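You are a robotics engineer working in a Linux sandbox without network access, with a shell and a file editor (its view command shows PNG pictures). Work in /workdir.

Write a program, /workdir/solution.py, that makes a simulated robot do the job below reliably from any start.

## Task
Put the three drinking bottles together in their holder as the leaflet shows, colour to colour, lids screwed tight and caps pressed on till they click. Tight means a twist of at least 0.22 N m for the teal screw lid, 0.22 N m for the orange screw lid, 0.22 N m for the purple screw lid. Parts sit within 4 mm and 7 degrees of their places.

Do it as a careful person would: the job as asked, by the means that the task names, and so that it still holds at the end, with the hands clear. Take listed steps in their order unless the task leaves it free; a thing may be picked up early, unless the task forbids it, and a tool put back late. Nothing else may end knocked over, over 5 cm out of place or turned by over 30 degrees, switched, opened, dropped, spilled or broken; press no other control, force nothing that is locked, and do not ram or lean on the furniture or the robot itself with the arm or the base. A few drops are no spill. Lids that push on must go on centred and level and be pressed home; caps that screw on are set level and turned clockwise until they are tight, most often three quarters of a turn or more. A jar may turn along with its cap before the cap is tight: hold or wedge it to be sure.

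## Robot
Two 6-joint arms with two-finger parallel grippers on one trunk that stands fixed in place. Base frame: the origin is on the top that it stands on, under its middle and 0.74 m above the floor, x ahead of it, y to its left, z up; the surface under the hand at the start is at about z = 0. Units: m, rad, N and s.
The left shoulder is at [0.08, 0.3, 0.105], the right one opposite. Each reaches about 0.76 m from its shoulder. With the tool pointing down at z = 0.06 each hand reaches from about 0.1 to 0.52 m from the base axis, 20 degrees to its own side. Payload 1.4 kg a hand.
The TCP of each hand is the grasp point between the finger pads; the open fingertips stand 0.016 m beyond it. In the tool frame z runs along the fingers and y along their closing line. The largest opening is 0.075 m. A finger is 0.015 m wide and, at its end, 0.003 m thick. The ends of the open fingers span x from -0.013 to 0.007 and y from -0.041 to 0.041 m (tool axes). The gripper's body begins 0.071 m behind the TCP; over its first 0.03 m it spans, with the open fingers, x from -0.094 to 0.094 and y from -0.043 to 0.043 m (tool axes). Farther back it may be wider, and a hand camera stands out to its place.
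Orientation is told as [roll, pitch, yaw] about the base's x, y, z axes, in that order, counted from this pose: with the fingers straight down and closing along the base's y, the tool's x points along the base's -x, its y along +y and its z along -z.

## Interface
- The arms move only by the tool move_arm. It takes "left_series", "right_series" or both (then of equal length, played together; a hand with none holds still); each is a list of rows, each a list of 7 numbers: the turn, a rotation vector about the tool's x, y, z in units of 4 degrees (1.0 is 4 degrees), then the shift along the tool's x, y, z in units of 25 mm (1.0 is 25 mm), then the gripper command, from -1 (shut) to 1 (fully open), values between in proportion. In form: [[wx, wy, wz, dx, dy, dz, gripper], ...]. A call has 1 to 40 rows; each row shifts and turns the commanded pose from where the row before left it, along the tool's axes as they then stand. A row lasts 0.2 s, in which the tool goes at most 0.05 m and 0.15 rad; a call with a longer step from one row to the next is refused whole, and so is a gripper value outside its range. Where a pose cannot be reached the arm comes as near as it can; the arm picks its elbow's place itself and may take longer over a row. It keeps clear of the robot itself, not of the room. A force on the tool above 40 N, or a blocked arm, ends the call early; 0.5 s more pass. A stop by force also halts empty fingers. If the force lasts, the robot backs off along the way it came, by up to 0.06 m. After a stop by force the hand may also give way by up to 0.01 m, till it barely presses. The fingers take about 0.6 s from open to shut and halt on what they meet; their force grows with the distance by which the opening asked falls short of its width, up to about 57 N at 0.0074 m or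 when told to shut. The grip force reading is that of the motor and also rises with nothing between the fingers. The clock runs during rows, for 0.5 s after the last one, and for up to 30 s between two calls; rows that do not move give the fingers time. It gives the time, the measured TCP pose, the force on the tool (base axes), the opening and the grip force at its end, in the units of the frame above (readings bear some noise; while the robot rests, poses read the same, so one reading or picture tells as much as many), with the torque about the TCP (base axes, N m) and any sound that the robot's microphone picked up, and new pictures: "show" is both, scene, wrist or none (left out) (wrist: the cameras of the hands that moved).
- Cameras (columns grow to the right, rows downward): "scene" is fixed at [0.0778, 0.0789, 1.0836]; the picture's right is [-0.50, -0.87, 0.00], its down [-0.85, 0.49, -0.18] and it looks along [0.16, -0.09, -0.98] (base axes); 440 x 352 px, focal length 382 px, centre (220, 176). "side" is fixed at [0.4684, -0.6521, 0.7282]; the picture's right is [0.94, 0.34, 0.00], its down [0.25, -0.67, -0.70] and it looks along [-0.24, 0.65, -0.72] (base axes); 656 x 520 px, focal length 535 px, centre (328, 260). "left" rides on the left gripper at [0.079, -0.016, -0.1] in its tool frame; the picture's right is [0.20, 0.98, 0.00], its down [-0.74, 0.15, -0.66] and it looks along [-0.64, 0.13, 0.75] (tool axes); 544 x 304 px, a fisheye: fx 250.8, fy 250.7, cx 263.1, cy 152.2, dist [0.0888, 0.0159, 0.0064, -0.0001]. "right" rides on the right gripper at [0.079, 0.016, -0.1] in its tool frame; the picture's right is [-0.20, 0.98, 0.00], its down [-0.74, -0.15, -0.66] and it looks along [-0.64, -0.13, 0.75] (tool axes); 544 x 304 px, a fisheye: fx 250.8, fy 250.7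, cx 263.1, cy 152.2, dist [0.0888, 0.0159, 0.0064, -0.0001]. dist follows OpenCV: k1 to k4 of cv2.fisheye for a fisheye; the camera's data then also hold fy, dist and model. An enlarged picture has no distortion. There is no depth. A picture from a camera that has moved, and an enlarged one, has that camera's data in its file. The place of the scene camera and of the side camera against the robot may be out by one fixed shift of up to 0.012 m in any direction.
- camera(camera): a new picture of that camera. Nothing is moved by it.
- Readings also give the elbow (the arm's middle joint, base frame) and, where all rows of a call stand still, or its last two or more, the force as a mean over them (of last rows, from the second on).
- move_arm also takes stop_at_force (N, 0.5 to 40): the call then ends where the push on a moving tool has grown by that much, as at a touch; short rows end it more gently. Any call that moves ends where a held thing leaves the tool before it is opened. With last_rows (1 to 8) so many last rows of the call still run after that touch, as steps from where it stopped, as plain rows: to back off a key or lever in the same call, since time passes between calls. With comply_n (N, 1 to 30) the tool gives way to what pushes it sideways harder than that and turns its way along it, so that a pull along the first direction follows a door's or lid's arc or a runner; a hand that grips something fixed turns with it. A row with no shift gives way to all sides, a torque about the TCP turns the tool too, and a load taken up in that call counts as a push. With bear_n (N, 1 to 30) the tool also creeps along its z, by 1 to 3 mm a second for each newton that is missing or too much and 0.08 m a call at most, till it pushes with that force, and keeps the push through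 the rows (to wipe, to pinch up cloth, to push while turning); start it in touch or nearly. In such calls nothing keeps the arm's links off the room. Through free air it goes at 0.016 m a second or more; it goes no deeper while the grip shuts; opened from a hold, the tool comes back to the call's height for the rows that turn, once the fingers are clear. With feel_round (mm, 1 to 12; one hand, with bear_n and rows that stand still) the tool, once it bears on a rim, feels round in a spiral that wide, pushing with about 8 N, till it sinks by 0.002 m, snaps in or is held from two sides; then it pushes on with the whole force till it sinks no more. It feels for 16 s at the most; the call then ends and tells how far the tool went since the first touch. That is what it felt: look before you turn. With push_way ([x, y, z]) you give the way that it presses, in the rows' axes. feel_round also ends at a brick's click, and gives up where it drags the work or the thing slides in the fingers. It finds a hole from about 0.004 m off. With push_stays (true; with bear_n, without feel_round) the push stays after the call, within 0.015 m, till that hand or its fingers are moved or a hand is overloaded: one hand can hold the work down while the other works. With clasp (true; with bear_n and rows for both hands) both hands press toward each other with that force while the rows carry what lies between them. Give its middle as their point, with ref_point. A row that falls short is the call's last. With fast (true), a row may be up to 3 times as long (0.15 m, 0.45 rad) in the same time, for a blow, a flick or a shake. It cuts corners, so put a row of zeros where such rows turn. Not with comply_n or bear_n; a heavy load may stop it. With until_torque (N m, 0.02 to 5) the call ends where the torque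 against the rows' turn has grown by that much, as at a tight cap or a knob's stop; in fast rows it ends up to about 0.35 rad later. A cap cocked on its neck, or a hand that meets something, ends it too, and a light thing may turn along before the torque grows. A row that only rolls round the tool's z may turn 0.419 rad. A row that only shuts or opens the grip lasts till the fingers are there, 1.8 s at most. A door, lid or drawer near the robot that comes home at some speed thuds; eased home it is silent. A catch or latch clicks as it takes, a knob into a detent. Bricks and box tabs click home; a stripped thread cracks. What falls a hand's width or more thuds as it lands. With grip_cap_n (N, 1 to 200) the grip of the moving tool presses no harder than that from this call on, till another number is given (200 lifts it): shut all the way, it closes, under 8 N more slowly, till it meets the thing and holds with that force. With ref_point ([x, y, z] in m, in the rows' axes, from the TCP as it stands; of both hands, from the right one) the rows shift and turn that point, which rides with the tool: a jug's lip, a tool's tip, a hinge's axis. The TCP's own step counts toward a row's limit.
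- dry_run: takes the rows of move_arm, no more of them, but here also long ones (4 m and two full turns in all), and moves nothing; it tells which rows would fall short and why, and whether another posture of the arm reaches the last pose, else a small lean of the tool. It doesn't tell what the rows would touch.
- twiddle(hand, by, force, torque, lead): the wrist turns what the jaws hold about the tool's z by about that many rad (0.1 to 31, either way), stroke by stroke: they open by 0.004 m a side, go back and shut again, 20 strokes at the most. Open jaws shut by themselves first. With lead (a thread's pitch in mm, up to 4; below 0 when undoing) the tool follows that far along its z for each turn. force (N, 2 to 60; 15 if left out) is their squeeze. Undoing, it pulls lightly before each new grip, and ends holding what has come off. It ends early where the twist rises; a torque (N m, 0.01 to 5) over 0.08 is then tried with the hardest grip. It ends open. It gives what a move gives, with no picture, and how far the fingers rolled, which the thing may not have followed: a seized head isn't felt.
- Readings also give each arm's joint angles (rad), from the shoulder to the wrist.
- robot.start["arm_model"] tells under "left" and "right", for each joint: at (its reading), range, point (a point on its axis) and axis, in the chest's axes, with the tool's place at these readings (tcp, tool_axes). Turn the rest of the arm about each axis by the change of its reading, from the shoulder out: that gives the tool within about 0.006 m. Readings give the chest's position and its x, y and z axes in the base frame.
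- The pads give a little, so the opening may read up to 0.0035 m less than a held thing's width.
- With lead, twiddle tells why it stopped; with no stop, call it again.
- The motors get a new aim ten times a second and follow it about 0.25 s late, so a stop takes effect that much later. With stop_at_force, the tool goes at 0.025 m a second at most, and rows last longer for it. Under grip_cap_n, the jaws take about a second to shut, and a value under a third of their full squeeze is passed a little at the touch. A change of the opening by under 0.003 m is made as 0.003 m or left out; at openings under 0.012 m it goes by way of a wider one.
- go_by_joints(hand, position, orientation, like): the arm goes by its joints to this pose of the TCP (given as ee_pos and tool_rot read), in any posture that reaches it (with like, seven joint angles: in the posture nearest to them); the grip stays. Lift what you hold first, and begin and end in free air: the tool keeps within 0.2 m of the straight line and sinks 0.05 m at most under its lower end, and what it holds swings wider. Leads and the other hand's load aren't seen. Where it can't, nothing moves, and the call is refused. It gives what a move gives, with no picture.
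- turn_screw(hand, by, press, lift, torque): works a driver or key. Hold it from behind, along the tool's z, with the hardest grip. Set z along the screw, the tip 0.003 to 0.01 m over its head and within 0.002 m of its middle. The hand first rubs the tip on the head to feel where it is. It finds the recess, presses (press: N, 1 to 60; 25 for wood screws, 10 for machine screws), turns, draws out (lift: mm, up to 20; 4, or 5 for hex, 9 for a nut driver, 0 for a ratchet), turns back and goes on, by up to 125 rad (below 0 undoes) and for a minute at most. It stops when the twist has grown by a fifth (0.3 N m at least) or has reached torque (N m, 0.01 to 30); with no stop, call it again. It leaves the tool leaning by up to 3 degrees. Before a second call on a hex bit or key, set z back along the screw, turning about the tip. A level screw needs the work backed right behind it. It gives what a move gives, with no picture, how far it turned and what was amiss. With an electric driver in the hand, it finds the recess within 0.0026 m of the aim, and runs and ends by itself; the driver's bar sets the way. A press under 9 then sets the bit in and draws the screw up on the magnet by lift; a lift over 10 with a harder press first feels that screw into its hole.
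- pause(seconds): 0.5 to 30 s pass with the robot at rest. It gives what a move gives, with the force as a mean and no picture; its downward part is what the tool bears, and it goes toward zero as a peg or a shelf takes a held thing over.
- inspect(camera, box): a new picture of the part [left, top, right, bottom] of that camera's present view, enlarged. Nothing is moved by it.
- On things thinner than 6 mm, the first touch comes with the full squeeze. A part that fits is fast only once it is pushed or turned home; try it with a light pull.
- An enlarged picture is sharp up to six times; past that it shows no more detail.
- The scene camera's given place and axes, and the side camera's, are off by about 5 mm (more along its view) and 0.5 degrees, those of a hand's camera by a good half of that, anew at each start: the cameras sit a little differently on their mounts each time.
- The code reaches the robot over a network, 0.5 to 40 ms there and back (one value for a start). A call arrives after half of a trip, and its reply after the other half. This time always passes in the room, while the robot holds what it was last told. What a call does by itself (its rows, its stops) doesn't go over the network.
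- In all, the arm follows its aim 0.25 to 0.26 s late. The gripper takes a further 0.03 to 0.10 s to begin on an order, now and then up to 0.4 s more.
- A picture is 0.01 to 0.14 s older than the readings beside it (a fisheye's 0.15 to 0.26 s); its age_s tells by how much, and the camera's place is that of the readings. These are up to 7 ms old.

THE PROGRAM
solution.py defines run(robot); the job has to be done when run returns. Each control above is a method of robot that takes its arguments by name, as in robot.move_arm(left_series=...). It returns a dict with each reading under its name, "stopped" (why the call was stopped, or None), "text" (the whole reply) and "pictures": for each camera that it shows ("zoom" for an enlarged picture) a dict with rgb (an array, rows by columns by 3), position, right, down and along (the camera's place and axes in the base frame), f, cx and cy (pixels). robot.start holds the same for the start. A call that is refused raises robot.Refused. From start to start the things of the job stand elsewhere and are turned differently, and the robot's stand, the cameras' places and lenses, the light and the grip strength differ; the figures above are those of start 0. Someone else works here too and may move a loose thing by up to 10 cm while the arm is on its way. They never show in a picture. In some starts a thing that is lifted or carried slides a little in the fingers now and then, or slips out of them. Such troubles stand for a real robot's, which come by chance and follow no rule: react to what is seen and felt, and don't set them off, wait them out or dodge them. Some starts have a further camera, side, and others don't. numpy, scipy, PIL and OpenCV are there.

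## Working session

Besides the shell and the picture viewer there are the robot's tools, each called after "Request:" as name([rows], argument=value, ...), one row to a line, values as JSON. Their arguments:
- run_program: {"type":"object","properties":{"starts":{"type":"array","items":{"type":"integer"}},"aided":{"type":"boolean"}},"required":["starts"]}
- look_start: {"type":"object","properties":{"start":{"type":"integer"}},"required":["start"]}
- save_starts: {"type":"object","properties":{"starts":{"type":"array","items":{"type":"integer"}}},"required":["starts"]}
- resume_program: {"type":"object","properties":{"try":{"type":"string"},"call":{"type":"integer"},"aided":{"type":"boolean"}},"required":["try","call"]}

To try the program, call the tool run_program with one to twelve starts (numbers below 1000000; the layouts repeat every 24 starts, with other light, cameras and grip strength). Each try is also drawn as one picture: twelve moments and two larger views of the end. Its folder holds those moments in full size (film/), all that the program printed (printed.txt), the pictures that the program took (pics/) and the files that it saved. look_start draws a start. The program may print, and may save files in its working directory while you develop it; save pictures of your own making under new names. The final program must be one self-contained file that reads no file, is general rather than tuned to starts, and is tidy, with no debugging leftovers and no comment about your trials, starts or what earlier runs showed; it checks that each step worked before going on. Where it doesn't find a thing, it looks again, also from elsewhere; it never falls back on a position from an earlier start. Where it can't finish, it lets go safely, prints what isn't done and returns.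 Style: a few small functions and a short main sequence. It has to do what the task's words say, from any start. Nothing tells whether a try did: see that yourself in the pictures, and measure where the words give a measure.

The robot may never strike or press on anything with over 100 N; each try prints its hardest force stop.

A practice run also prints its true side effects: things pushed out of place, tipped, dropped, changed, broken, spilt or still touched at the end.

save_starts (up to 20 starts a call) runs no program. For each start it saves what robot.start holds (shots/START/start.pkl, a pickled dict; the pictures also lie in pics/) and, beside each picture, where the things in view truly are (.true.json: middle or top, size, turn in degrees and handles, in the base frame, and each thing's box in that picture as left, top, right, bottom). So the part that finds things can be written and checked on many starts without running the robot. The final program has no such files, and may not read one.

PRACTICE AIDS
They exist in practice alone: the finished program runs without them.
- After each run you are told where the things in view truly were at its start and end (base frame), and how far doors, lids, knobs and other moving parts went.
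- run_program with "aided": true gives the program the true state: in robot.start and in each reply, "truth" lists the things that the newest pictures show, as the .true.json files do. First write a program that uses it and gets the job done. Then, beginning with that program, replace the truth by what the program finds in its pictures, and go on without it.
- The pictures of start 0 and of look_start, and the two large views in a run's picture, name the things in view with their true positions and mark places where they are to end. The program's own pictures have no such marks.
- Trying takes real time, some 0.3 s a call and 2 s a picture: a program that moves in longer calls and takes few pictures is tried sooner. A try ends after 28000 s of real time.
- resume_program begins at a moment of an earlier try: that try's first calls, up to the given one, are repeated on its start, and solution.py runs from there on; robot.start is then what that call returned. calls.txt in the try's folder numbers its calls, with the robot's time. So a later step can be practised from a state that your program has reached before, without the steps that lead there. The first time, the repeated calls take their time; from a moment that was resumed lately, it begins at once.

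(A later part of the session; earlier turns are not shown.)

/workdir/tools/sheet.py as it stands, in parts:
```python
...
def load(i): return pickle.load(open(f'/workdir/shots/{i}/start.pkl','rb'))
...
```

```bash
cd /workdir; cat dev/vis0.py dev/fit0.py; cat tools/truth.py tools/mont.py tools/sheet.py
```

```text
from base import *
import json
class View:
    def __init__(s,p):
        s.rgb=p['rgb'];s.R=np.array([p['right'],p['down'],p['along']],float).T
        u,_,vt=np.linalg.svd(s.R);s.R=u@vt
        s.p=np.array(p['position'],float)
        s.f=np.array([p['f'],p.get('fy',p['f'])]);s.c=np.array([p['cx'],p['cy']])-.5;s.dist=p.get('dist')
    def px(s,P):
        X=(P-s.p)@s.R
        if s.dist is None: return X[...,:2]/np.maximum(X[...,2:],1e-3)*s.f+s.c
        r=np.hypot(X[...,0],X[...,1])+1e-9;t=np.arctan2(r,X[...,2]);k=s.dist;u=t*t
        return X[...,:2]*(t*(1+u*(k[0]+u*(k[1]+u*(k[2]+u*k[3]))))/r)[...,None]*s.f+s.c
    def ray(s,uv):
        d=(np.asarray(uv,float)-s.c)/s.f
        if s.dist is not None:
            r=np.hypot(d[...,0],d[...,1])+1e-9;t=r.copy();k=s.dist
            for _ in range(8):u=t*t;t=r/(1+u*(k[0]+u*(k[1]+u*(k[2]+u*k[3]))))
            d=d*(np.tan(np.minimum(t,1.5))/r)[...,None]
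        d=np.concatenate([d,np.ones_like(d[...,:1])],-1)@s.R.T
        return d/np.linalg.norm(d,axis=-1,keepdims=True)
def loadpic(f):
    p=json.load(open(f[:-4]+'.json'));p['rgb']=cv2.imread(f)[:,:,::-1].copy();return p
def circles(view,prof,p,a,sc=1,img=None):
    im=cv2.resize(view.rgb[:,:,::-1],None,fx=sc,fy=sc,interpolation=cv2.INTER_CUBIC) if img is None else img
    e1=np.cross(a,view.p-p);e1/=np.linalg.norm(e1);e2=np.cross(a,e1)
    t=np.linspace(0,2*np.pi,48,endpoint=False)[:,None]
    for r,h in prof:
        P=p+a*h/1000+r/1000*(np.cos(t)*e1+np.sin(t)*e2)
        for u in view.px(P): cv2.circle(im,tuple(((u+.5)*sc*16-8).astype(int)),16,(0,0,255),-1,cv2.LINE_AA,4)
    return im
from vis0 import *
def unit(v): return v/(np.linalg.norm(v,axis=-1,keepdims=True)+1e-12)
def perp(a,hint=(1,0,0)):
    e=np.array(hint,float)-a*(a@hint)
    if e@e<1e-8: e=np.cross(a,(0.3,1,0.2))
    e=unit(e);return e,np.cross(a,e)
class Shape:
    def __init__(s,prof):
        t=np.array(prof,float);s.v=t[:,:2]/1000;s.crease=t[:,2]
        d=np.roll(s.v,-1,0)-s.v;s.n=unit(np.c_[d[:,1],-d[:,0]]);s.len=np.linalg.norm(d,axis=1)
        s.r,s.h=s.v.max(0)
        g=np.zeros((int(s.h*4000)+6,int(s.r*4000)+4),np.uint8)
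        cv2.fillPoly(g,[np.round((s.v*4000+[0,2]-.5)*8).astype(np.int32)],1,shift=3)
        s.grid=cv2.erode(g,np.ones((3,3),np.uint8)).astype(bool)
    def inside(s,P,p,a):
        d=P-p;h=d@a;r=np.sqrt(np.maximum((d*d).sum(-1)-h*h,0))
        return s.grid[np.clip(h*4000+2,0,len(s.grid)-1).astype(int),np.minimum(r*4000,s.grid.shape[1]-1).astype(int)]
    def edges(s,p,a,eye,step):
        e1,e2=perp(a,eye-p);E,Z=(eye-p)@e1,(eye-p)@a;out=[]
        for k,(r,h) in enumerate(s.v):
            if r>0:
                m=max(10,int(6.28*r/step));t=(np.arange(m)+.5)*2*np.pi/m
                v=unit(np.c_[E*np.cos(t)-r,np.full(m,Z-h)]);f0,f1=v@s.n[k-1]>0,v@s.n[k]>0
                keep=(f0!=f1)|(f0&f1&(s.crease[k]>0));o=unit(s.n[k-1]+s.n[k])
                out.append(np.c_[np.tile([r,h],(m,1)),t,np.tile([0,1,0,*o],(m,1)),f0!=f1,np.full(m,k)][keep])
            nr,nh=s.n[k]
            if nr>.3 and s.len[k]>step*.7:
                c=(nr*r-nh*(Z-h))/(nr*E+1e-9)
                if abs(c)<.98:
                    m=max(1,int(s.len[k]/step));u=(np.arange(m)[:,None]+.5)/m
                    rh=s.v[k]*(1-u)+s.v[(k+1)%len(s.v)]*u
                    for t in(np.arccos(c),-np.arccos(c)): out.append(np.c_[rh,np.tile([t,-nh,0,nr,nr,nh,1,k+100],(m,1))])
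        o=np.vstack(out);rad=np.outer(np.cos(o[:,2]),e1)+np.outer(np.sin(o[:,2]),e2)
        P=p+rad*o[:,:1]+np.outer(o[:,1],a)
        T=rad*o[:,3:4]+np.cross(a,rad)*o[:,4:5]+np.outer(o[:,5],a);O=rad*o[:,6:7]+np.outer(o[:,7],a)
        d=unit(eye-P);t=np.cumsum(np.linspace(.0005,.0025,50))*max(1,s.h/.09)
        ok=~s.inside((P+O*.0002)[:,None]+d[:,None]*t[:,None],p,a).any(1)
        return P[ok],T[ok],O[ok],o[ok,8]>0,o[ok,9].astype(int),rad[ok]
PROF={
'bottle':[(0,0,0),(26.7,0,1),(29,2.5,0),(29,91,0),(27.5,95,0),(25.3,97.7,0),(23.7,99.3,1),(23.7,112.5,0),(23.1,114,1),(21.7,114,1),(21.7,99,0),(26,94,0),(26,4,0),(0,4,0)],
'basket':[(0,0,0),(9,0,1),(20.3,14,1),(20.3,62,0),(23.8,62,1),(23.8,64.5,1),(20.4,64.5,1),(20.4,74,1),(17.8,74,1),(17.8,15,0),(8,3,0),(0,3,0)],
'lid':[(24.5,0,1),(28.4,0,1),(28.5,25.4,0),(26.1,29,1),(16,29,1),(16,35,1),(15,36,1),(6.3,36,1),(4.5,34.2,1),(4.5,26,1),(24.5,26,0)],
'cap':[(16.3,0,1),(19.5,0,1),(19.5,32,1),(16,36,1),(0,36,0),(0,33,0),(16.3,33,0)],
'straw':[(0,0,0),(3,0,0),(4,3,0),(4,128,0),(7,128,1),(7,145.5,0),(5.5,150,1),(2.4,150,1),(2.4,140,0),(0,140,0)]}
SH={k:Shape(v) for k,v in PROF.items()}
def normals(view,P,T,O):
    u=view.px(P);t=unit(view.px(P+T*1e-4)-u);n=np.c_[t[:,1],-t[:,0]]
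    return u,n*np.sign(((view.px(P+O*1e-4)-u)*n).sum(1)+1e-12)[:,None]
def profiles(img,u,n,reach):
    t=np.arange(-reach-1,reach+1.01,.5);tan=np.c_[-n[:,1],n[:,0]];S=0
    for k in(-1,0,1):
        xy=((u+tan*k)[:,None]+n[:,None]*t[:,None]).astype(np.float32)
        S=S+cv2.remap(img,xy[...,0],xy[...,1],cv2.INTER_LINEAR,borderMode=cv2.BORDER_REPLICATE)/3
    d=S[:,4:]-S[:,:-4];m=(S[:,4:]+S[:,:-4]).mean(-1)/2+25
    l=d.mean(-1,keepdims=True);g=np.sqrt(l[...,0]**2+3*((d-l)**2).sum(-1))
    return t[2:-2],g,g/m
def peaks(img,u,n,reach,sig):
    t,g,s=profiles(img,u,n,reach)
    pk=np.zeros_like(g,bool);pk[:,1:-1]=(g[:,1:-1]>=g[:,:-2])&(g[:,1:-1]>g[:,2:])
    s=s*s/(s*s+.08**2)*np.sqrt(g/(g.max(1,keepdims=True)+1e-6))*pk
    j=np.clip((s*np.exp(-t*t/(2*sig*sig))).argmax(1),1,len(t)-2);i=np.arange(len(u))
    a,b,c=g[i,j-1],g[i,j],g[i,j+1]
    return t[j]+.5*np.clip(.5*(a-c)/(a-2*b+c-1e-6),-1,1),s[i,j]
def fit(view,shape,p,a,sp=.02,sa=.1,sched=(8,6,4,3,2,1.5,1.5),step=None,ret=False):
    img=cv2.GaussianBlur(view.rgb.astype(np.float32),(0,0),.6);H,W=img.shape[:2]
    p=np.array(p,float);a=np.array(a,float);c0=p+a*shape.h/2;a0=a.copy();c=c0.copy()
    mm=np.linalg.norm(c-view.p)/view.f[0]
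    for sig in sched:
        P,T,O,sil,K,rad=shape.edges(c-a*shape.h/2,a,view.p,step or max(.0015,2.5*mm))
        u,n=normals(view,P,T,O);ok=(u>2).all(1)&(u<[W-3,H-3]).all(1)
        if ok.sum()<20: return None
        P,u,n,K,rad=P[ok],u[ok],n[ok],K[ok],rad[ok]
        r,w=peaks(img,u,n,int(sig*2+1),sig)
        G=np.stack([((view.px(P+e*1e-4)-u)*n).sum(1)*1e4 for e in np.eye(3)],1)
        e1,e2=perp(a);J=np.c_[G,(np.cross(e1,P-c)*G).sum(1),(np.cross(e2,P-c)*G).sum(1)]
        da=np.cross(a,a0);pr=np.r_[c0-c,da@e1,da@e2];pw=np.r_[[sp**-2]*3,[sa**-2]*2];x=np.zeros(5)
        for it in range(5):
            ww=w/(1+((r-J@x)/(sig*.4))**2)**2/(1+sig)**2
            A=J.T@(J*ww[:,None])+np.diag(pw);x=np.linalg.solve(A,J.T@(ww*r)+pw*pr)
        c=c+x[:3];a=rv(e1*x[3]+e2*x[4])@a
    res=r-J@x;score=np.mean(w*np.exp(-res**2/2))
    if ret: return c-a*shape.h/2,a,score,dict(u=u,n=n,r=r,w=w,K=K,G=G,rad=rad,J=J,P=P,res=res)
    return c-a*shape.h/2,a,score
def gradmaps(view):
    img=cv2.GaussianBlur(view.rgb.astype(np.float32),(0,0),.8)
    gx,gy=cv2.Sobel(img,-1,1,0)/4,cv2.Sobel(img,-1,0,1)/4;m=img.mean(-1)+25
    def mix(a,b):
        la,lb=a.mean(-1),b.mean(-1);return (la*lb+3*((a-la[...,None])*(b-lb[...,None])).sum(-1))/m**2
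    xx,xy,yy=mix(gx,gx),mix(gx,gy),mix(gy,gy);k=xx+yy+.1**2
    return (xx-yy)/k,2*xy/k
def search(view,shape,p,a,rad,blur=1.0,maps=None):
    A,B=maps or gradmaps(view);H,W=A.shape
    mm=np.linalg.norm(p-view.p)/view.f[0]
    P,T,O,sil,K,_=shape.edges(p,a,view.p,max(.002,3*mm));u,n=normals(view,P,T,O)
    k=int(rad/mm);pad=k+1
    A,B=[cv2.copyMakeBorder(cv2.GaussianBlur(x,(0,0),blur),2*pad,2*pad,2*pad,2*pad,cv2.BORDER_CONSTANT) for x in(A,B)]
    S=np.zeros((2*k+1,2*k+1),np.float32)
    for (x,y),(nx,ny) in zip(np.round(u).astype(int),n):
        if -pad<x<W+pad-1 and -pad<y<H+pad-1:
            sl=np.s_[y+2*pad-k:y+2*pad+k+1,x+2*pad-k:x+2*pad+k+1];S+=A[sl]*(nx*nx-ny*ny)+B[sl]*(2*nx*ny)
    j,i=np.unravel_index(S.argmax(),S.shape);c=p+a*shape.h/2
    c=view.p+view.ray(view.px(c)+[i-k,j-k])*np.linalg.norm(c-view.p)
    return c-a*shape.h/2,S.max()/len(u)
def draw(view,shape,p,a,img,sc=1,col=(0,0,255)):
    P=shape.edges(p,a,view.p,max(.001,5/sc*np.linalg.norm(p-view.p)/view.f[0]))[0]
    for u in view.px(P): cv2.circle(img,tuple(np.clip((u+.5)*sc*16-8,-1e6,1e6).astype(int)),12,col,-1,cv2.LINE_AA,4)
UP=np.array([0,0,1.])
import json,glob,os
def truth(i):
    T={}
    for f in sorted(glob.glob(f'/workdir/shots/{i}/pics/*.true.json')):
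        for t in json.load(open(f))['things']:
            T[(t['name'],tuple(t['centre']))]=t
    return sorted(T.values(),key=lambda t:(t['name'].split()[-1],t['name'],t['centre']))
if __name__=='__main__':
    for i in range(24):
        if not os.path.exists(f'/workdir/shots/{i}/start.pkl'): continue
        print('==',i)
        s=''
        for t in truth(i):
            n=t['name'].split()
            if n[-1]=='straw' and t['tilt']==0 and abs(t['centre'][2]-0.083)<0.002:
                s+=f" straw({t['centre'][0]:.3f},{t['centre'][1]:.3f})"; continue
            s+=f" {n[0][0]}-{n[-1]}({t['centre'][0]:.3f},{t['centre'][1]:.3f},{t['centre'][2]:.3f}"+(f" T{t['tilt']} y{t['yaw']:.0f}" if t['tilt'] or n[-1] in('board','holder') else '')+')'
        print(s)
import sys,cv2,numpy as np,os
out,cols,sc=sys.argv[1],int(sys.argv[2]),float(sys.argv[3])
ims=[]
for f in sys.argv[4:]:
    im=cv2.imread(f)
    if sc!=1: im=cv2.resize(im,None,fx=sc,fy=sc,interpolation=cv2.INTER_CUBIC if sc>1 else cv2.INTER_AREA)
    cv2.putText(im,os.path.basename(f)[:-4],(3,14),0,0.5,(0,255,255),1)
    ims.append(im)
H=max(i.shape[0] for i in ims);W=max(i.shape[1] for i in ims)
ims=[cv2.copyMakeBorder(i,0,H-i.shape[0],0,W-i.shape[1],cv2.BORDER_CONSTANT) for i in ims]
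while len(ims)%cols: ims.append(np.zeros_like(ims[0]))
cv2.imwrite(out,np.vstack([np.hstack(ims[k:k+cols]) for k in range(0,len(ims),cols)]))
import pickle,sys,numpy as np,cv2,os
def load(i): return pickle.load(open(f'/workdir/shots/{i}/start.pkl','rb'))
if __name__=='__main__':
    ids=[int(a) for a in sys.argv[3:]]
    cam=sys.argv[2]
    ims=[]
    for i in ids:
        s=load(i)
        if cam not in s['pictures']: continue
        im=s['pictures'][cam]['rgb'][:,:,::-1].copy()
        im=cv2.resize(im,None,fx=1.5,fy=1.5,interpolation=cv2.INTER_CUBIC) if cam=='scene' else im
        cv2.putText(im,str(i),(5,25),0,0.9,(0,255,255),2)
        ims.append(im)
    while len(ims)%3: ims.append(np.zeros_like(ims[0]))
    cv2.imwrite(sys.argv[1],np.vstack([np.hstack(ims[k:k+3]) for k in range(0,len(ims),3)]))
```

```bash
cd /workdir; python tools/truth.py; cat dev/cal2.py; ls runs/006_start3/pics | head -50
```

```text
== 0
 w-basket(0.220,0.459,0.037) w-basket(0.242,0.305,0.045) w-basket(0.499,0.399,0.045) g-board(0.368,0.298,0.025 T0 y-90) o-bottle(0.166,0.126,0.029 T90 y93) p-bottle(0.494,0.091,0.029 T90 y176) t-bottle(0.395,0.193,0.065) o-cap(0.210,-0.200,0.022 T13 y-46) p-cap(0.172,-0.287,0.018) t-cap(0.251,-0.355,0.026) o-lid(0.364,-0.197,0.026) p-lid(0.373,-0.282,0.026) t-lid(0.354,-0.354,0.026) straw(0.460,-0.358) straw(0.460,-0.282) straw(0.460,-0.206)
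== 1
 w-basket(0.189,0.395,0.037) w-basket(0.279,0.337,0.045) w-basket(0.285,0.609,0.037) g-board(0.368,-0.132,0.027 T0 y-90) o-bottle(0.428,0.372,0.065) p-bottle(0.488,0.559,0.065) t-bottle(0.590,0.396,0.029 T90 y-97) o-cap(0.241,-0.137,0.026) p-cap(0.255,-0.055,0.026) t-cap(0.288,-0.264,0.022 T14 y-107) o-lid(0.405,-0.048,0.026) p-lid(0.373,-0.132,0.026) t-lid(0.373,-0.208,0.026) straw(0.460,-0.208) straw(0.460,-0.132) straw(0.460,-0.056)
== 2
 w-basket(0.248,0.235,0.045) w-basket(0.275,0.514,0.037) w-basket(0.306,0.348,0.045) g-board(0.369,-0.229,0.027 T0 y-89) o-bottle(0.525,0.138,0.029 T90 y174) p-bottle(0.424,0.454,0.065) t-bottle(0.383,0.354,0.065) o-cap(0.235,-0.211,0.026) p-cap(0.283,-0.154,0.026) t-cap(0.222,-0.337,0.022 T15 y103) o-lid(0.520,-0.288,0.024 T12 y161) p-lid(0.363,-0.165,0.026) t-lid(0.320,-0.268,0.026) straw(0.460,-0.228) straw(0.460,-0.151) w-straw(0.461,-0.302,0.083 T2 y-91)
== 3
 w-basket(0.234,0.280,0.045) w-basket(0.234,0.398,0.045) w-basket(0.357,0.363,0.045) g-board(0.368,0.298,0.025 T0 y-90) o-bottle(0.390,0.200,0.065) p-bottle(0.477,0.289,0.065) t-bottle(0.591,0.435,0.029 T90 y90) o-cap(0.259,-0.209,0.026) p-cap(0.292,-0.349,0.026) t-cap(0.152,-0.433,0.018) o-lid(0.385,-0.205,0.026) p-lid(0.385,-0.281,0.026) t-lid(0.400,-0.390,0.026) straw(0.472,-0.281) straw(0.472,-0.205) straw(0.473,-0.357)
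== 4
 w-basket(0.173,0.428,0.037) w-basket(0.248,0.398,0.045) w-basket(0.255,0.214,0.021 T86 y1) g-board(0.365,-0.184,0.027 T0 y-89) o-bottle(0.477,0.291,0.065) p-bottle(0.398,0.502,0.065) t-bottle(0.581,0.463,0.029 T90 y-93) o-cap(0.214,-0.177,0.023 T17 y117) p-cap(0.294,-0.122,0.026) t-cap(0.245,-0.260,0.026) o-lid(0.368,-0.081,0.026) p-lid(0.518,-0.224,0.023 T12 y120) t-lid(0.358,-0.283,0.026) straw(0.456,-0.107) straw(0.457,-0.183) w-straw(0.460,-0.259,0.083 T2 y-92)
== 5
 w-basket(0.182,0.268,0.037) w-basket(0.306,0.298,0.045) w-basket(0.375,0.198,0.045) g-board(0.368,0.298,0.025 T0 y-90) o-bottle(0.480,0.191,0.065) p-bottle(0.436,0.393,0.065) t-bottle(0.428,0.298,0.065) o-cap(0.225,-0.410,0.022 T13 y86) p-cap(0.296,-0.278,0.026) t-cap(0.288,-0.390,0.026) o-lid(0.373,-0.208,0.026) p-lid(0.376,-0.284,0.026) t-lid(0.378,-0.360,0.026) straw(0.460,-0.205) straw(0.463,-0.281) straw(0.465,-0.357)
== 6
 w-basket(0.191,0.180,0.037) w-basket(0.261,0.268,0.045) w-basket(0.351,0.118,0.045) g-board(0.368,0.198,0.025 T0 y-90) o-bottle(0.481,0.101,0.065) p-bottle(0.384,0.296,0.065) t-bottle(0.499,0.262,0.065) o-cap(0.155,-0.515,0.018) p-cap(0.245,-0.439,0.026) t-cap(0.166,-0.381,0.018) o-lid(0.246,-0.273,0.024 T14 y-161) p-lid(0.373,-0.382,0.026) t-lid(0.373,-0.458,0.026) straw(0.460,-0.458) straw(0.460,-0.382) straw(0.460,-0.306)
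== 7
 w-basket(0.193,0.589,0.045) w-basket(0.197,0.296,0.021 T86 y-178) w-basket(0.265,0.630,0.037) o-bottle(0.465,0.300,0.029 T90 y-177) p-bottle(0.357,0.598,0.065) t-bottle(0.368,0.458,0.065) o-cap(0.229,-0.078,0.026) p-cap(0.181,-0.025,0.026) t-cap(0.178,-0.212,0.022 T13 y-66) w-holder(0.290,0.208,0.017 T0 y-90) o-lid(0.339,0.015,0.026) p-lid(0.343,-0.079,0.026) t-lid(0.467,-0.126,0.024 T12 y15) straw(0.401,0.007) straw(0.405,-0.069) straw(0.409,-0.145)
== 8
 w-basket(0.157,0.141,0.022 T86 y99) w-basket(0.188,0.423,0.037) w-basket(0.294,0.455,0.037) g-board(0.368,-0.282,0.027 T0 y-90) o-bottle(0.381,0.209,0.065) p-bottle(0.453,0.406,0.065) t-bottle(0.474,0.299,0.065) o-cap(0.259,-0.318,0.026) p-cap(0.161,-0.231,0.018) t-cap(0.177,-0.314,0.018) o-lid(0.411,-0.213,0.026) p-lid(0.373,-0.282,0.026) t-lid(0.386,-0.385,0.026) straw(0.459,-0.282) straw(0.460,-0.358) straw(0.460,-0.206)
== 9
 w-basket(0.166,0.374,0.037) w-basket(0.226,0.561,0.037) w-basket(0.356,0.449,0.045) g-board(0.368,-0.182,0.027 T0 y-90) o-bottle(0.428,0.322,0.065) p-bottle(0.435,0.493,0.065) t-bottle(0.496,0.413,0.065) o-cap(0.294,-0.141,0.026) p-cap(0.223,-0.289,0.023 T16 y-93) t-cap(0.278,-0.219,0.026) o-lid(0.398,-0.092,0.026) p-lid(0.373,-0.182,0.026) t-lid(0.344,-0.290,0.026) w-straw(0.460,-0.260,0.083 T2 y-90) straw(0.460,-0.182) straw(0.460,-0.106)
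== 10
 w-basket(0.170,0.515,0.037) w-basket(0.256,0.453,0.045) w-basket(0.345,0.348,0.045) o-bottle(0.448,0.246,0.029 T90 y-1) p-bottle(0.252,0.346,0.065) t-bottle(0.592,0.399,0.029 T90 y78) o-cap(0.279,-0.181,0.026) p-cap(0.276,-0.108,0.026) t-cap(0.144,-0.164,0.018) w-holder(0.340,0.158,0.017 T0 y-90) o-lid(0.381,-0.062,0.026) p-lid(0.385,-0.138,0.026) t-lid(0.307,-0.031,0.026) straw(0.468,-0.058) straw(0.472,-0.134) straw(0.475,-0.210)
== 11
 w-basket(0.219,0.510,0.037) w-basket(0.242,0.388,0.045) w-basket(0.358,0.350,0.045) g-board(0.378,-0.162,0.027 T0 y-92) o-bottle(0.475,0.311,0.065) p-bottle(0.587,0.345,0.028 T90 y83) t-bottle(0.372,0.493,0.065) o-cap(0.157,-0.212,0.018) p-cap(0.159,-0.110,0.018) t-cap(0.198,-0.281,0.018) o-lid(0.395,-0.276,0.026) p-lid(0.383,-0.162,0.026) t-lid(0.320,-0.246,0.026) straw(0.467,-0.241) straw(0.470,-0.165) straw(0.472,-0.089)
== 12
 w-basket(0.175,0.176,0.037) w-basket(0.262,0.285,0.045) w-basket(0.505,0.276,0.045) g-board(0.368,0.198,0.025 T0 y-90) o-bottle(0.483,0.124,0.065) p-bottle(0.381,0.297,0.065) t-bottle(0.428,0.198,0.065) o-cap(0.149,-0.440,0.018) p-cap(0.232,-0.361,0.024 T23 y-122) t-cap(0.292,-0.457,0.026) o-lid(0.327,-0.300,0.026) p-lid(0.362,-0.386,0.026) t-lid(0.484,-0.255,0.023 T12 y-99) straw(0.469,-0.460) straw(0.470,-0.384) straw(0.472,-0.308)
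== 13
 w-basket(0.227,0.266,0.037) w-basket(0.230,0.439,0.045) w-basket(0.234,0.358,0.045) g-board(0.373,-0.191,0.027 T0 y-87) o-bottle(0.452,0.291,0.065) p-bottle(0.584,0.405,0.029 T90 y-98) t-bottle(0.419,0.403,0.065) o-cap(0.248,-0.281,0.026) p-cap(0.156,-0.107,0.018) t-cap(0.298,-0.123,0.026) o-lid(0.397,-0.107,0.026) p-lid(0.378,-0.191,0.026) t-lid(0.381,-0.267,0.026) straw(0.461,-0.111) straw(0.465,-0.187) straw(0.468,-0.263)
== 14
 w-basket(0.182,0.509,0.037) w-basket(0.247,0.388,0.045) w-basket(0.436,0.301,0.045) g-board(0.368,-0.182,0.027 T0 y-90) o-bottle(0.501,0.507,0.065) p-bottle(0.463,0.587,0.028 T91 y-105) t-bottle(0.428,0.398,0.065) o-cap(0.147,-0.140,0.018) p-cap(0.272,-0.231,0.026) t-cap(0.129,-0.228,0.018) o-lid(0.373,-0.092,0.026) p-lid(0.344,-0.207,0.026) t-lid(0.375,-0.307,0.024 T14 y140) straw(0.459,-0.258) straw(0.460,-0.182) straw(0.460,-0.106)
== 15
 w-basket(0.162,0.184,0.037) w-basket(0.294,0.371,0.037) w-basket(0.582,0.215,0.021 T86 y-90) g-board(0.373,0.210,0.025 T0 y-88) o-bottle(0.390,0.102,0.065) p-bottle(0.452,0.303,0.065) t-bottle(0.480,0.113,0.065) o-cap(0.290,-0.306,0.026) p-cap(0.233,-0.394,0.024 T24 y-3) t-cap(0.147,-0.319,0.018) o-lid(0.377,-0.295,0.026) p-lid(0.359,-0.378,0.026) t-lid(0.388,-0.446,0.026) straw(0.464,-0.289) straw(0.469,-0.365) straw(0.474,-0.441)
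== 16
 w-basket(0.169,0.456,0.037) w-basket(0.189,0.611,0.037) w-basket(0.595,0.542,0.021 T86 y-93) g-board(0.368,0.498,0.025 T0 y-90) o-bottle(0.483,0.401,0.065) p-bottle(0.401,0.690,0.029 T90 y-4) t-bottle(0.382,0.502,0.065) o-cap(0.113,-0.141,0.018) p-cap(0.270,-0.094,0.026) t-cap(0.173,-0.044,0.018) o-lid(0.407,0.014,0.026) p-lid(0.386,-0.069,0.026) t-lid(0.405,-0.175,0.026) straw(0.470,0.010) straw(0.473,-0.066) straw(0.475,-0.142)
== 17
 w-basket(0.249,0.277,0.045) w-basket(0.254,0.208,0.045) w-basket(0.309,0.115,0.045) g-board(0.373,0.189,0.025 T0 y-92) o-bottle(0.469,0.104,0.065) p-bottle(0.455,0.288,0.065) t-bottle(0.369,0.267,0.065) o-cap(0.212,-0.455,0.022 T13 y-106) p-cap(0.236,-0.389,0.026) t-cap(0.204,-0.320,0.018) o-lid(0.518,-0.452,0.024 T13 y-18) p-lid(0.373,-0.379,0.026) t-lid(0.342,-0.475,0.026) straw(0.460,-0.455) straw(0.460,-0.379) straw(0.460,-0.303)
== 18
 w-basket(0.232,0.309,0.045) w-basket(0.270,0.528,0.037) w-basket(0.335,0.236,0.045) g-board(0.368,0.348,0.025 T0 y-90) o-bottle(0.484,0.250,0.065) p-bottle(0.404,0.552,0.029 T90 y-171) t-bottle(0.395,0.379,0.065) o-cap(0.231,-0.391,0.018) p-cap(0.185,-0.167,0.018) t-cap(0.298,-0.241,0.026) o-lid(0.405,-0.147,0.026) p-lid(0.373,-0.229,0.026) t-lid(0.353,-0.316,0.026) straw(0.459,-0.151) straw(0.460,-0.228) straw(0.461,-0.305)
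== 19
 w-basket(0.125,0.420,0.037) w-basket(0.237,0.560,0.037) w-basket(0.520,0.386,0.022 T86 y51) g-board(0.318,-0.182,0.027 T0 y-90) o-bottle(0.336,0.301,0.065) p-bottle(0.403,0.604,0.029 T90 y4) t-bottle(0.378,0.398,0.065) o-cap(0.003,-0.178,0.018) p-cap(0.245,-0.121,0.026) t-cap(0.217,-0.185,0.026) o-lid(0.323,-0.106,0.026) p-lid(0.323,-0.182,0.026) t-lid(0.277,-0.308,0.024 T13 y-76) straw(0.410,-0.258) straw(0.410,-0.182) straw(0.410,-0.106)
== 20
 w-basket(0.213,0.504,0.037) w-basket(0.241,0.368,0.045) w-basket(0.243,0.295,0.045) g-board(0.368,0.398,0.025 T0 y-90) o-bottle(0.453,0.301,0.065) p-bottle(0.484,0.505,0.065) t-bottle(0.367,0.492,0.065) o-cap(0.234,-0.300,0.023 T16 y-117) p-cap(0.221,-0.146,0.024 T22 y123) t-cap(0.158,-0.177,0.018) o-lid(0.395,-0.084,0.026) p-lid(0.373,-0.182,0.026) t-lid(0.373,-0.258,0.026) straw(0.460,-0.258) straw(0.460,-0.182) straw(0.460,-0.106)
== 21
 w-basket(0.261,0.256,0.045) w-basket(0.267,0.370,0.037) w-basket(0.367,0.110,0.045) g-board(0.378,0.199,0.025 T0 y-88) o-bottle(0.595,0.191,0.029 T90 y88) p-bottle(0.494,0.304,0.065) t-bottle(0.438,0.202,0.065) o-cap(0.155,-0.468,0.018) p-cap(0.294,-0.425,0.026) t-cap(0.220,-0.433,0.024 T21 y154) o-lid(0.373,-0.306,0.026) p-lid(0.373,-0.382,0.026) t-lid(0.367,-0.504,0.025 T15 y20) straw(0.460,-0.458) straw(0.460,-0.382) straw(0.460,-0.306)
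== 23
 w-basket(0.174,0.340,0.037) w-basket(0.259,0.213,0.045) w-basket(0.306,0.298,0.045) g-board(0.368,0.298,0.025 T0 y-90) o-bottle(0.390,0.195,0.065) p-bottle(0.385,0.332,0.065) t-bottle(0.493,0.281,0.065) o-cap(0.224,-0.376,0.024 T22 y-136) p-cap(0.283,-0.215,0.026) t-cap(0.220,-0.277,0.023 T19 y-57) o-lid(0.397,-0.248,0.026) p-lid(0.518,-0.309,0.024 T14 y94) t-lid(0.354,-0.384,0.026) straw(0.460,-0.213) w-straw(0.461,-0.367,0.083 T2 y-87) straw(0.461,-0.289)
from kin import *
from scipy.optimize import least_squares
import sys
D=pickle.load(open('cal.pkl','rb'))
G={}
for e in D: G.setdefault((e['run'],e['h']),[]).append(e)
def grav(h,q):
    R=Rz(q[0]);s=BASE[h]+R@[.02,0,0];e=s+R@Ry(q[1])@[0,0,L1];w=e+R@Ry(q[1]+q[2]-OFF)@[0,0,L2]
    p,T=fk(h,q);W=p-T@TIP;c=W+T@[0,0,.06]
    M=[(1.4,(s+e)/2,1),(1.0,(e+w)/2,2),(.45,(w+W)/2,3),(.7,c,5)]
    ax=[None,R[:,1],R[:,1],R[:,1],R@Ry(q[1]+q[2]+q[3])[:,0],T[:,2]];o=[None,s,e,w,W,W]
    return np.array([0]+[sum(np.cross(x-o[j],[0,0,-9.8*m])@ax[j] for m,x,k in M if k>=j) for j in range(1,6)])
names=dict(dq=6,base=3,brot=3,tool=3,crot=3,comp=4,gain=6,back=6,link=2)
sd=dict(dq=.05,base=.03,brot=.03,tool=.03,crot=.02,comp=.01,gain=.02,back=.01,link=.003)
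def pred(e,P):
    h,q=e['h'],e['q'];p,R=fk(h,q);cp,cR=R.T@(e['p0']-p),R.T@e['R0']
    if 'g' not in e: e['g']=grav(h,q)
    q2=q+P['dq']+np.r_[0,P['comp'],0]*e['g']+P['gain']*(q-[0,.4,1.3,1.4,0,0])+P['back']*np.sign(q-e['qprev'])
    p,R=fk(h,q2);Q=rv(P['brot']);p=BASE[h]+Q@(p-BASE[h])+P['base'];R=Q@R
    return p+R@(cp+P['tool']),R@rv(P['crot'])@cR
for use in (['dq','base'],['dq','tool'],['dq','tool','crot'],['dq','base','tool','crot'],['dq','base','tool','crot','brot'],['dq','tool','crot','comp'],['dq','base','tool','crot','comp'],['dq','base','tool','crot','gain'],['dq','base','tool','crot','back']):
    out=[];print(use)
    for key,E in G.items():
        if len(E)<10: continue
        def un(x):
            P={k:np.zeros(n) for k,n in names.items()};i=0
            for k in use: P[k]=x[i:i+names[k]]*sd[k];i+=names[k]
            return P
        def res(x,raw=False):
            P=un(x);r=[]
            for e in E:
                p,R=pred(e,P);w=vr(e['R']@R.T);piv=e['p']+e['R'][:,2]*.25
                r.append(np.r_[(e['p']-p+np.cross(w,piv-e['p']))*1000,np.degrees(w)])
            r=np.array(r)
            return r if raw else np.r_[(r/[.7,.7,.7,.25,.25,.25]).ravel(),x]
        o=least_squares(res,np.zeros(sum(names[k] for k in use)),loss='soft_l1');r=res(o.x,True);out.append(np.sqrt((r**2).mean(0)))
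        if use in(['dq','tool','crot'],['dq','base','tool','crot']): P=un(o.x);print('   ',key[0][-7:],key[1][0],*[(k,(P[k]*(1000 if k in('base','tool') else 57.3)).round(1)) for k in use])
    print('  rms',np.mean(out,0).round(2),np.max(out,0).round(2))
000_left.json
000_left.png
000_right.json
000_right.png
000_scene.json
000_scene.png
000_side.json
000_side.png
004_left.json
004_left.png
005_right.json
005_right.png
007_left.json
007_left.png
008_right.json
008_right.png
010_left.json
010_left.png
011_right.json
011_right.png
014_left.json
014_left.png
015_right.json
015_right.png
017_left.json
017_left.png
020_left.json
020_left.png
022_left.json
022_left.png
023_right.json
023_right.png
026_left.json
026_left.png
027_right.json
027_right.png
029_left.json
029_left.png
031_left.json
031_left.png
032_right.json
032_right.png
035_left.json
035_left.png
036_right.json
036_right.png
038_left.json
038_left.png
041_left.json
041_left.png
```

View /workdir/start0/pics/000_side.png

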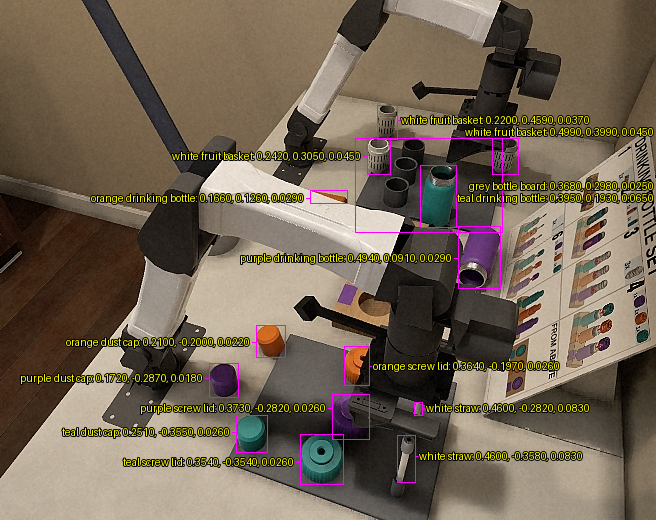

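```bash
cd /workdir; python tools/mont.py view/a.png 4 1.0 shots/{1,2,4,7,8,10,11,13,15,16,19,21}/pics/000_scene.png; python - <<'E'
import pickle,numpy as np
for i in range(24):
    try:s=pickle.load(open(f'/workdir/shots/{i}/start.pkl','rb'))
    except: continue
    p=s['pictures']['scene'];print(i,np.round(p['position'],2),np.round(p['along'],2),round(p['f']),p['rgb'].shape[:2],'side' in s['pictures'],np.round(s['left_ee_pos'],2),np.round(s['right_ee_pos'],2))
E
```

```text
0 [0.08 0.08 1.08] [ 0.16 -0.09 -0.98] 382 (352, 440) True [0.4  0.3  0.12] [ 0.4  -0.3   0.12]
1 [0.09 0.09 1.08] [ 0.26  0.08 -0.96] 374 (352, 440) True [0.2  0.62 0.12] [ 0.4  -0.3   0.12]
2 [0.41 0.43 1.06] [-0.1  -0.33 -0.94] 328 (352, 440) True [0.39 0.22 0.13] [ 0.4  -0.3   0.12]
3 [0.44 0.31 1.11] [-0.09 -0.21 -0.97] 326 (352, 440) True [0.4  0.3  0.11] [ 0.4  -0.3   0.12]
4 [0.4  0.31 1.12] [-0.06 -0.19 -0.98] 299 (352, 440) True [0.23 0.61 0.11] [ 0.4  -0.3   0.12]
5 [0.47 0.43 1.35] [-0.13 -0.28 -0.95] 484 (352, 440) True [0.4  0.3  0.11] [ 0.4  -0.3   0.12]
6 [ 0.47 -0.08  1.1 ] [-0.17 -0.02 -0.99] 396 (352, 440) True [0.4  0.3  0.11] [ 0.23 -0.5   0.12]
7 [-0.09  0.21  1.42] [ 0.29 -0.01 -0.96] 484 (352, 440) True [0.4  0.3  0.11] [ 0.4  -0.3   0.12]
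8 [0.02 0.15 1.07] [ 0.31 -0.13 -0.94] 347 (352, 440) True [0.25 0.49 0.11] [ 0.4  -0.3   0.12]
9 [0.22 0.08 1.11] [ 0.08  0.   -1.  ] 342 (352, 440) True [0.19 0.53 0.13] [ 0.4  -0.3   0.12]
10 [0.41 0.48 1.4 ] [-0.11 -0.22 -0.97] 484 (352, 440) True [0.4  0.3  0.14] [ 0.4  -0.3   0.12]
11 [0.3  0.22 1.13] [ 0.01 -0.1  -1.  ] 316 (352, 440) True [0.22 0.61 0.12] [ 0.4  -0.3   0.12]
12 [ 0.12 -0.01  1.05] [ 0.2  -0.06 -0.98] 424 (352, 440) True [0.4  0.3  0.11] [ 0.25 -0.49  0.12]
13 [0.14 0.1  1.04] [ 0.2  -0.03 -0.98] 383 (352, 440) True [0.21 0.52 0.13] [ 0.4  -0.3   0.13]
14 [0.01 0.35 1.09] [ 0.29 -0.2  -0.94] 356 (352, 440) True [0.17 0.54 0.12] [ 0.4  -0.3   0.12]
15 [ 0.11 -0.14  1.06] [ 0.24  0.05 -0.97] 394 (352, 440) True [0.4  0.3  0.11] [ 0.24 -0.5   0.12]
16 [0.03 0.34 1.1 ] [ 0.28 -0.11 -0.95] 369 (352, 440) True [0.19 0.63 0.11] [ 0.4  -0.3   0.12]
17 [0.11 0.03 1.07] [ 0.25 -0.08 -0.96] 369 (352, 440) True [0.31 0.3  0.12] [ 0.23 -0.5   0.12]
18 [-0.1   0.38  1.42] [ 0.28 -0.21 -0.94] 484 (352, 440) True [0.4  0.3  0.11] [ 0.4  -0.3   0.12]
19 [0.34 0.43 1.12] [-0.06 -0.25 -0.97] 274 (352, 440) True [0.4  0.3  0.13] [ 0.31 -0.3   0.12]
20 [0.06 0.12 1.05] [ 0.29  0.01 -0.96] 363 (352, 440) True [0.4  0.3  0.11] [ 0.4  -0.3   0.12]
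21 [-0.07 -0.01  0.63] [ 0.66 -0.09 -0.75] 215 (352, 440) True [0.4  0.3  0.11] [ 0.24 -0.5   0.12]
23 [ 0.03 -0.01  1.04] [ 0.31 -0.03 -0.95] 427 (352, 440) True [0.31 0.3  0.12] [ 0.27 -0.47  0.12]
```

View /workdir/view/a.png

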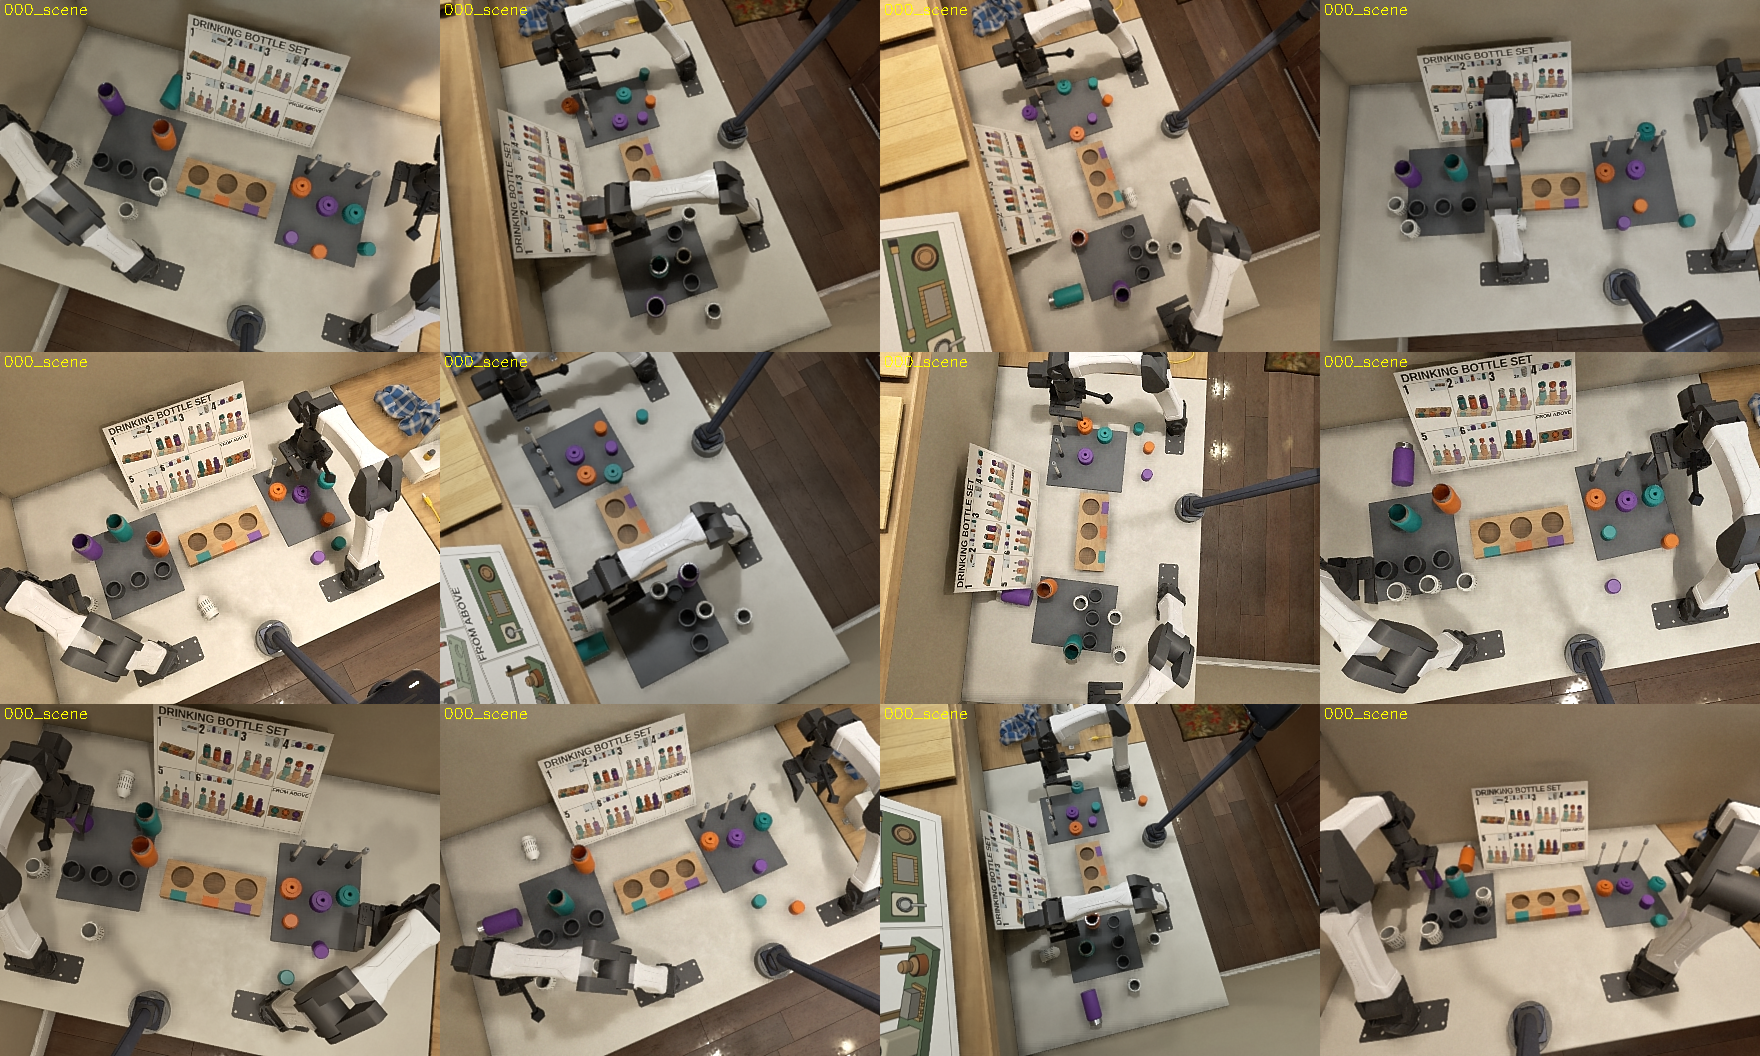

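```bash
cd /workdir; python - <<'E'
import pickle,numpy as np
L=pickle.load(open('runs/003_start9/log.pkl','rb'))
for n,k,r,dt in L[:8]:
    print(n,k if n!='move_arm' else '',round(dt,2))
    for c,p in r.get('pictures',{}).items(): print('   ',c,{a:b for a,b in p.items() if a!='rgb'},p['rgb'].shape)
L=pickle.load(open('runs/004_start0/log.pkl','rb'))
for n,k,r,dt in L:
    if n=='inspect':
        print(n,k,round(dt,2))
        for c,p in r.get('pictures',{}).items(): print('   ',c,{a:b for a,b in p.items() if a!='rgb'},p['rgb'].shape)
        break
print([ (r['text']) for n,k,r,dt in L if n=='move_arm'][1])
E
```

```text
Traceback (most recent call last):
  File "<stdin>", line 2, in <module>
FileNotFoundError: [Errno 2] No such file or directory: 'runs/003_start9/log.pkl'
```

```bash
cd /workdir; python tools/mont.py view/a.png 3 1.0 runs/006_start3/pics/{007_left,008_right,014_left,015_right,026_left,027_right}.png
```

```text
(no output)
```

View /workdir/view/a.png

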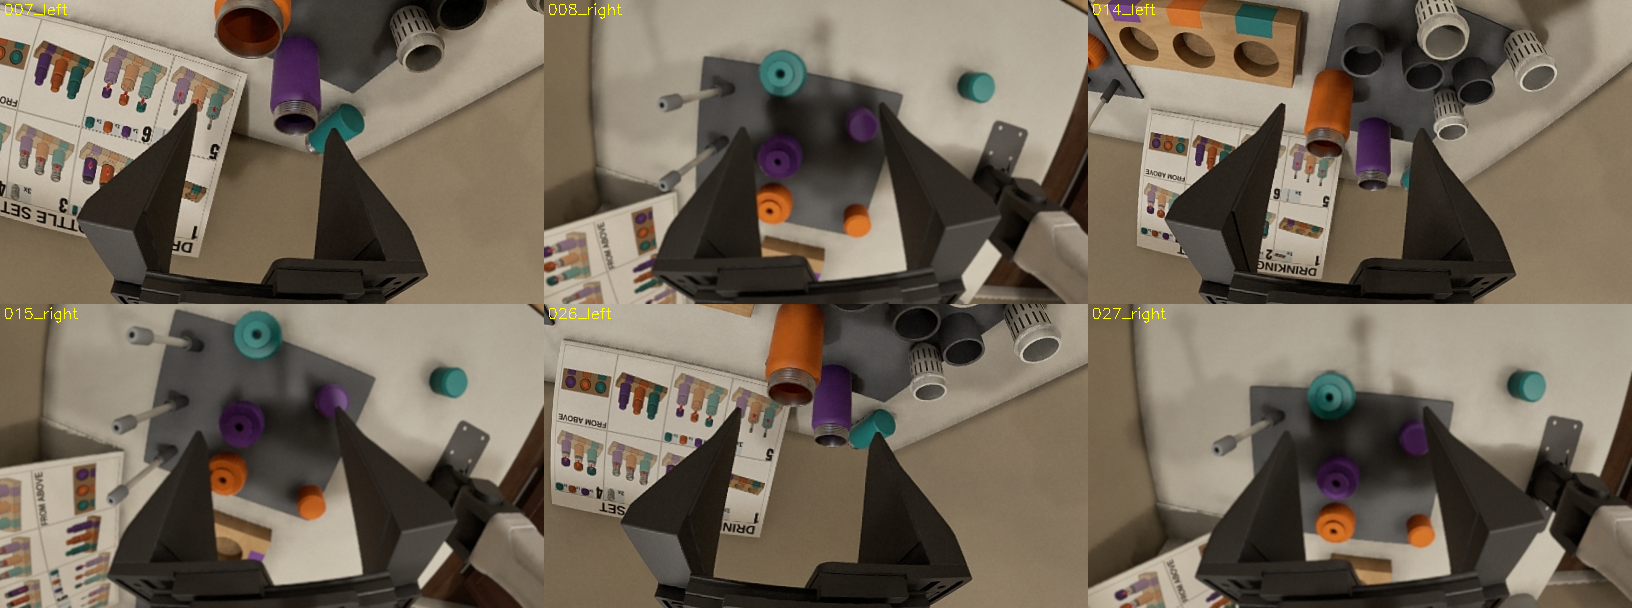

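```bash
cd /workdir; cat runs/003_start9/calls.txt | head -20 | cut -c1-200; for f in runs/003_start9/pics/00{0_scene,1_zoom,3_zoom,5_zoom}.json; do echo $f; tr -d ' \n' < $f; echo; done; python - <<'E'
import pickle,numpy as np
L=pickle.load(open('runs/004_start0/log.pkl','rb'))
for n,k,r,dt in L:
    if n in('inspect','camera'):
        print(n,k,round(dt,2))
        for c,p in r.get('pictures',{}).items(): print('   ',c,{a:b for a,b in p.items() if a!='rgb'},p['rgb'].shape)
print([ (r['text']) for n,k,r,dt in L if n=='move_arm'][1])
E
```

```text
1 0.0 s inspect
2 0.1 s inspect
3 0.1 s inspect
4 0.1 s inspect
5 0.2 s inspect
6 0.2 s inspect
7 0.3 s inspect
8 0.3 s inspect
9 0.3 s inspect
10 0.4 s inspect
11 0.4 s inspect
12 0.4 s inspect
13 0.5 s inspect
runs/003_start9/pics/000_scene.json
{"position":[0.2212,0.0761,1.1109],"right":[0.0089,-1.0,0.0],"down":[-0.9965,-0.0089,-0.0833],"along":[0.0833,0.0007,-0.9965],"f":341.7,"cx":220.0,"cy":176.0,"age_s":0.043}
runs/003_start9/pics/001_zoom.json
{"position":[0.2212,0.0761,1.1109],"right":[0.0089,-1.0,0.0],"down":[-0.9965,-0.0089,-0.0833],"along":[0.0833,0.0007,-0.9965],"f":1670.4,"cx":391.1,"cy":811.6,"age_s":0.016}
runs/003_start9/pics/003_zoom.json
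{"position":[0.2212,0.0761,1.1109],"right":[0.0089,-1.0,0.0],"down":[-0.9965,-0.0089,-0.0833],"along":[0.0833,0.0007,-0.9965],"f":1879.2,"cx":385.0,"cy":693.0,"age_s":0.019}
runs/003_start9/pics/005_zoom.json
{"position":[0.2212,0.0761,1.1109],"right":[0.0089,-1.0,0.0],"down":[-0.9965,-0.0089,-0.0833],"along":[0.0833,0.0007,-0.9965],"f":835.2,"cx":195.6,"cy":430.2,"age_s":0.033}Traceback (most recent call last):
  File "<stdin>", line 2, in <module>
FileNotFoundError: [Errno 2] No such file or directory: 'runs/004_start0/log.pkl'
```

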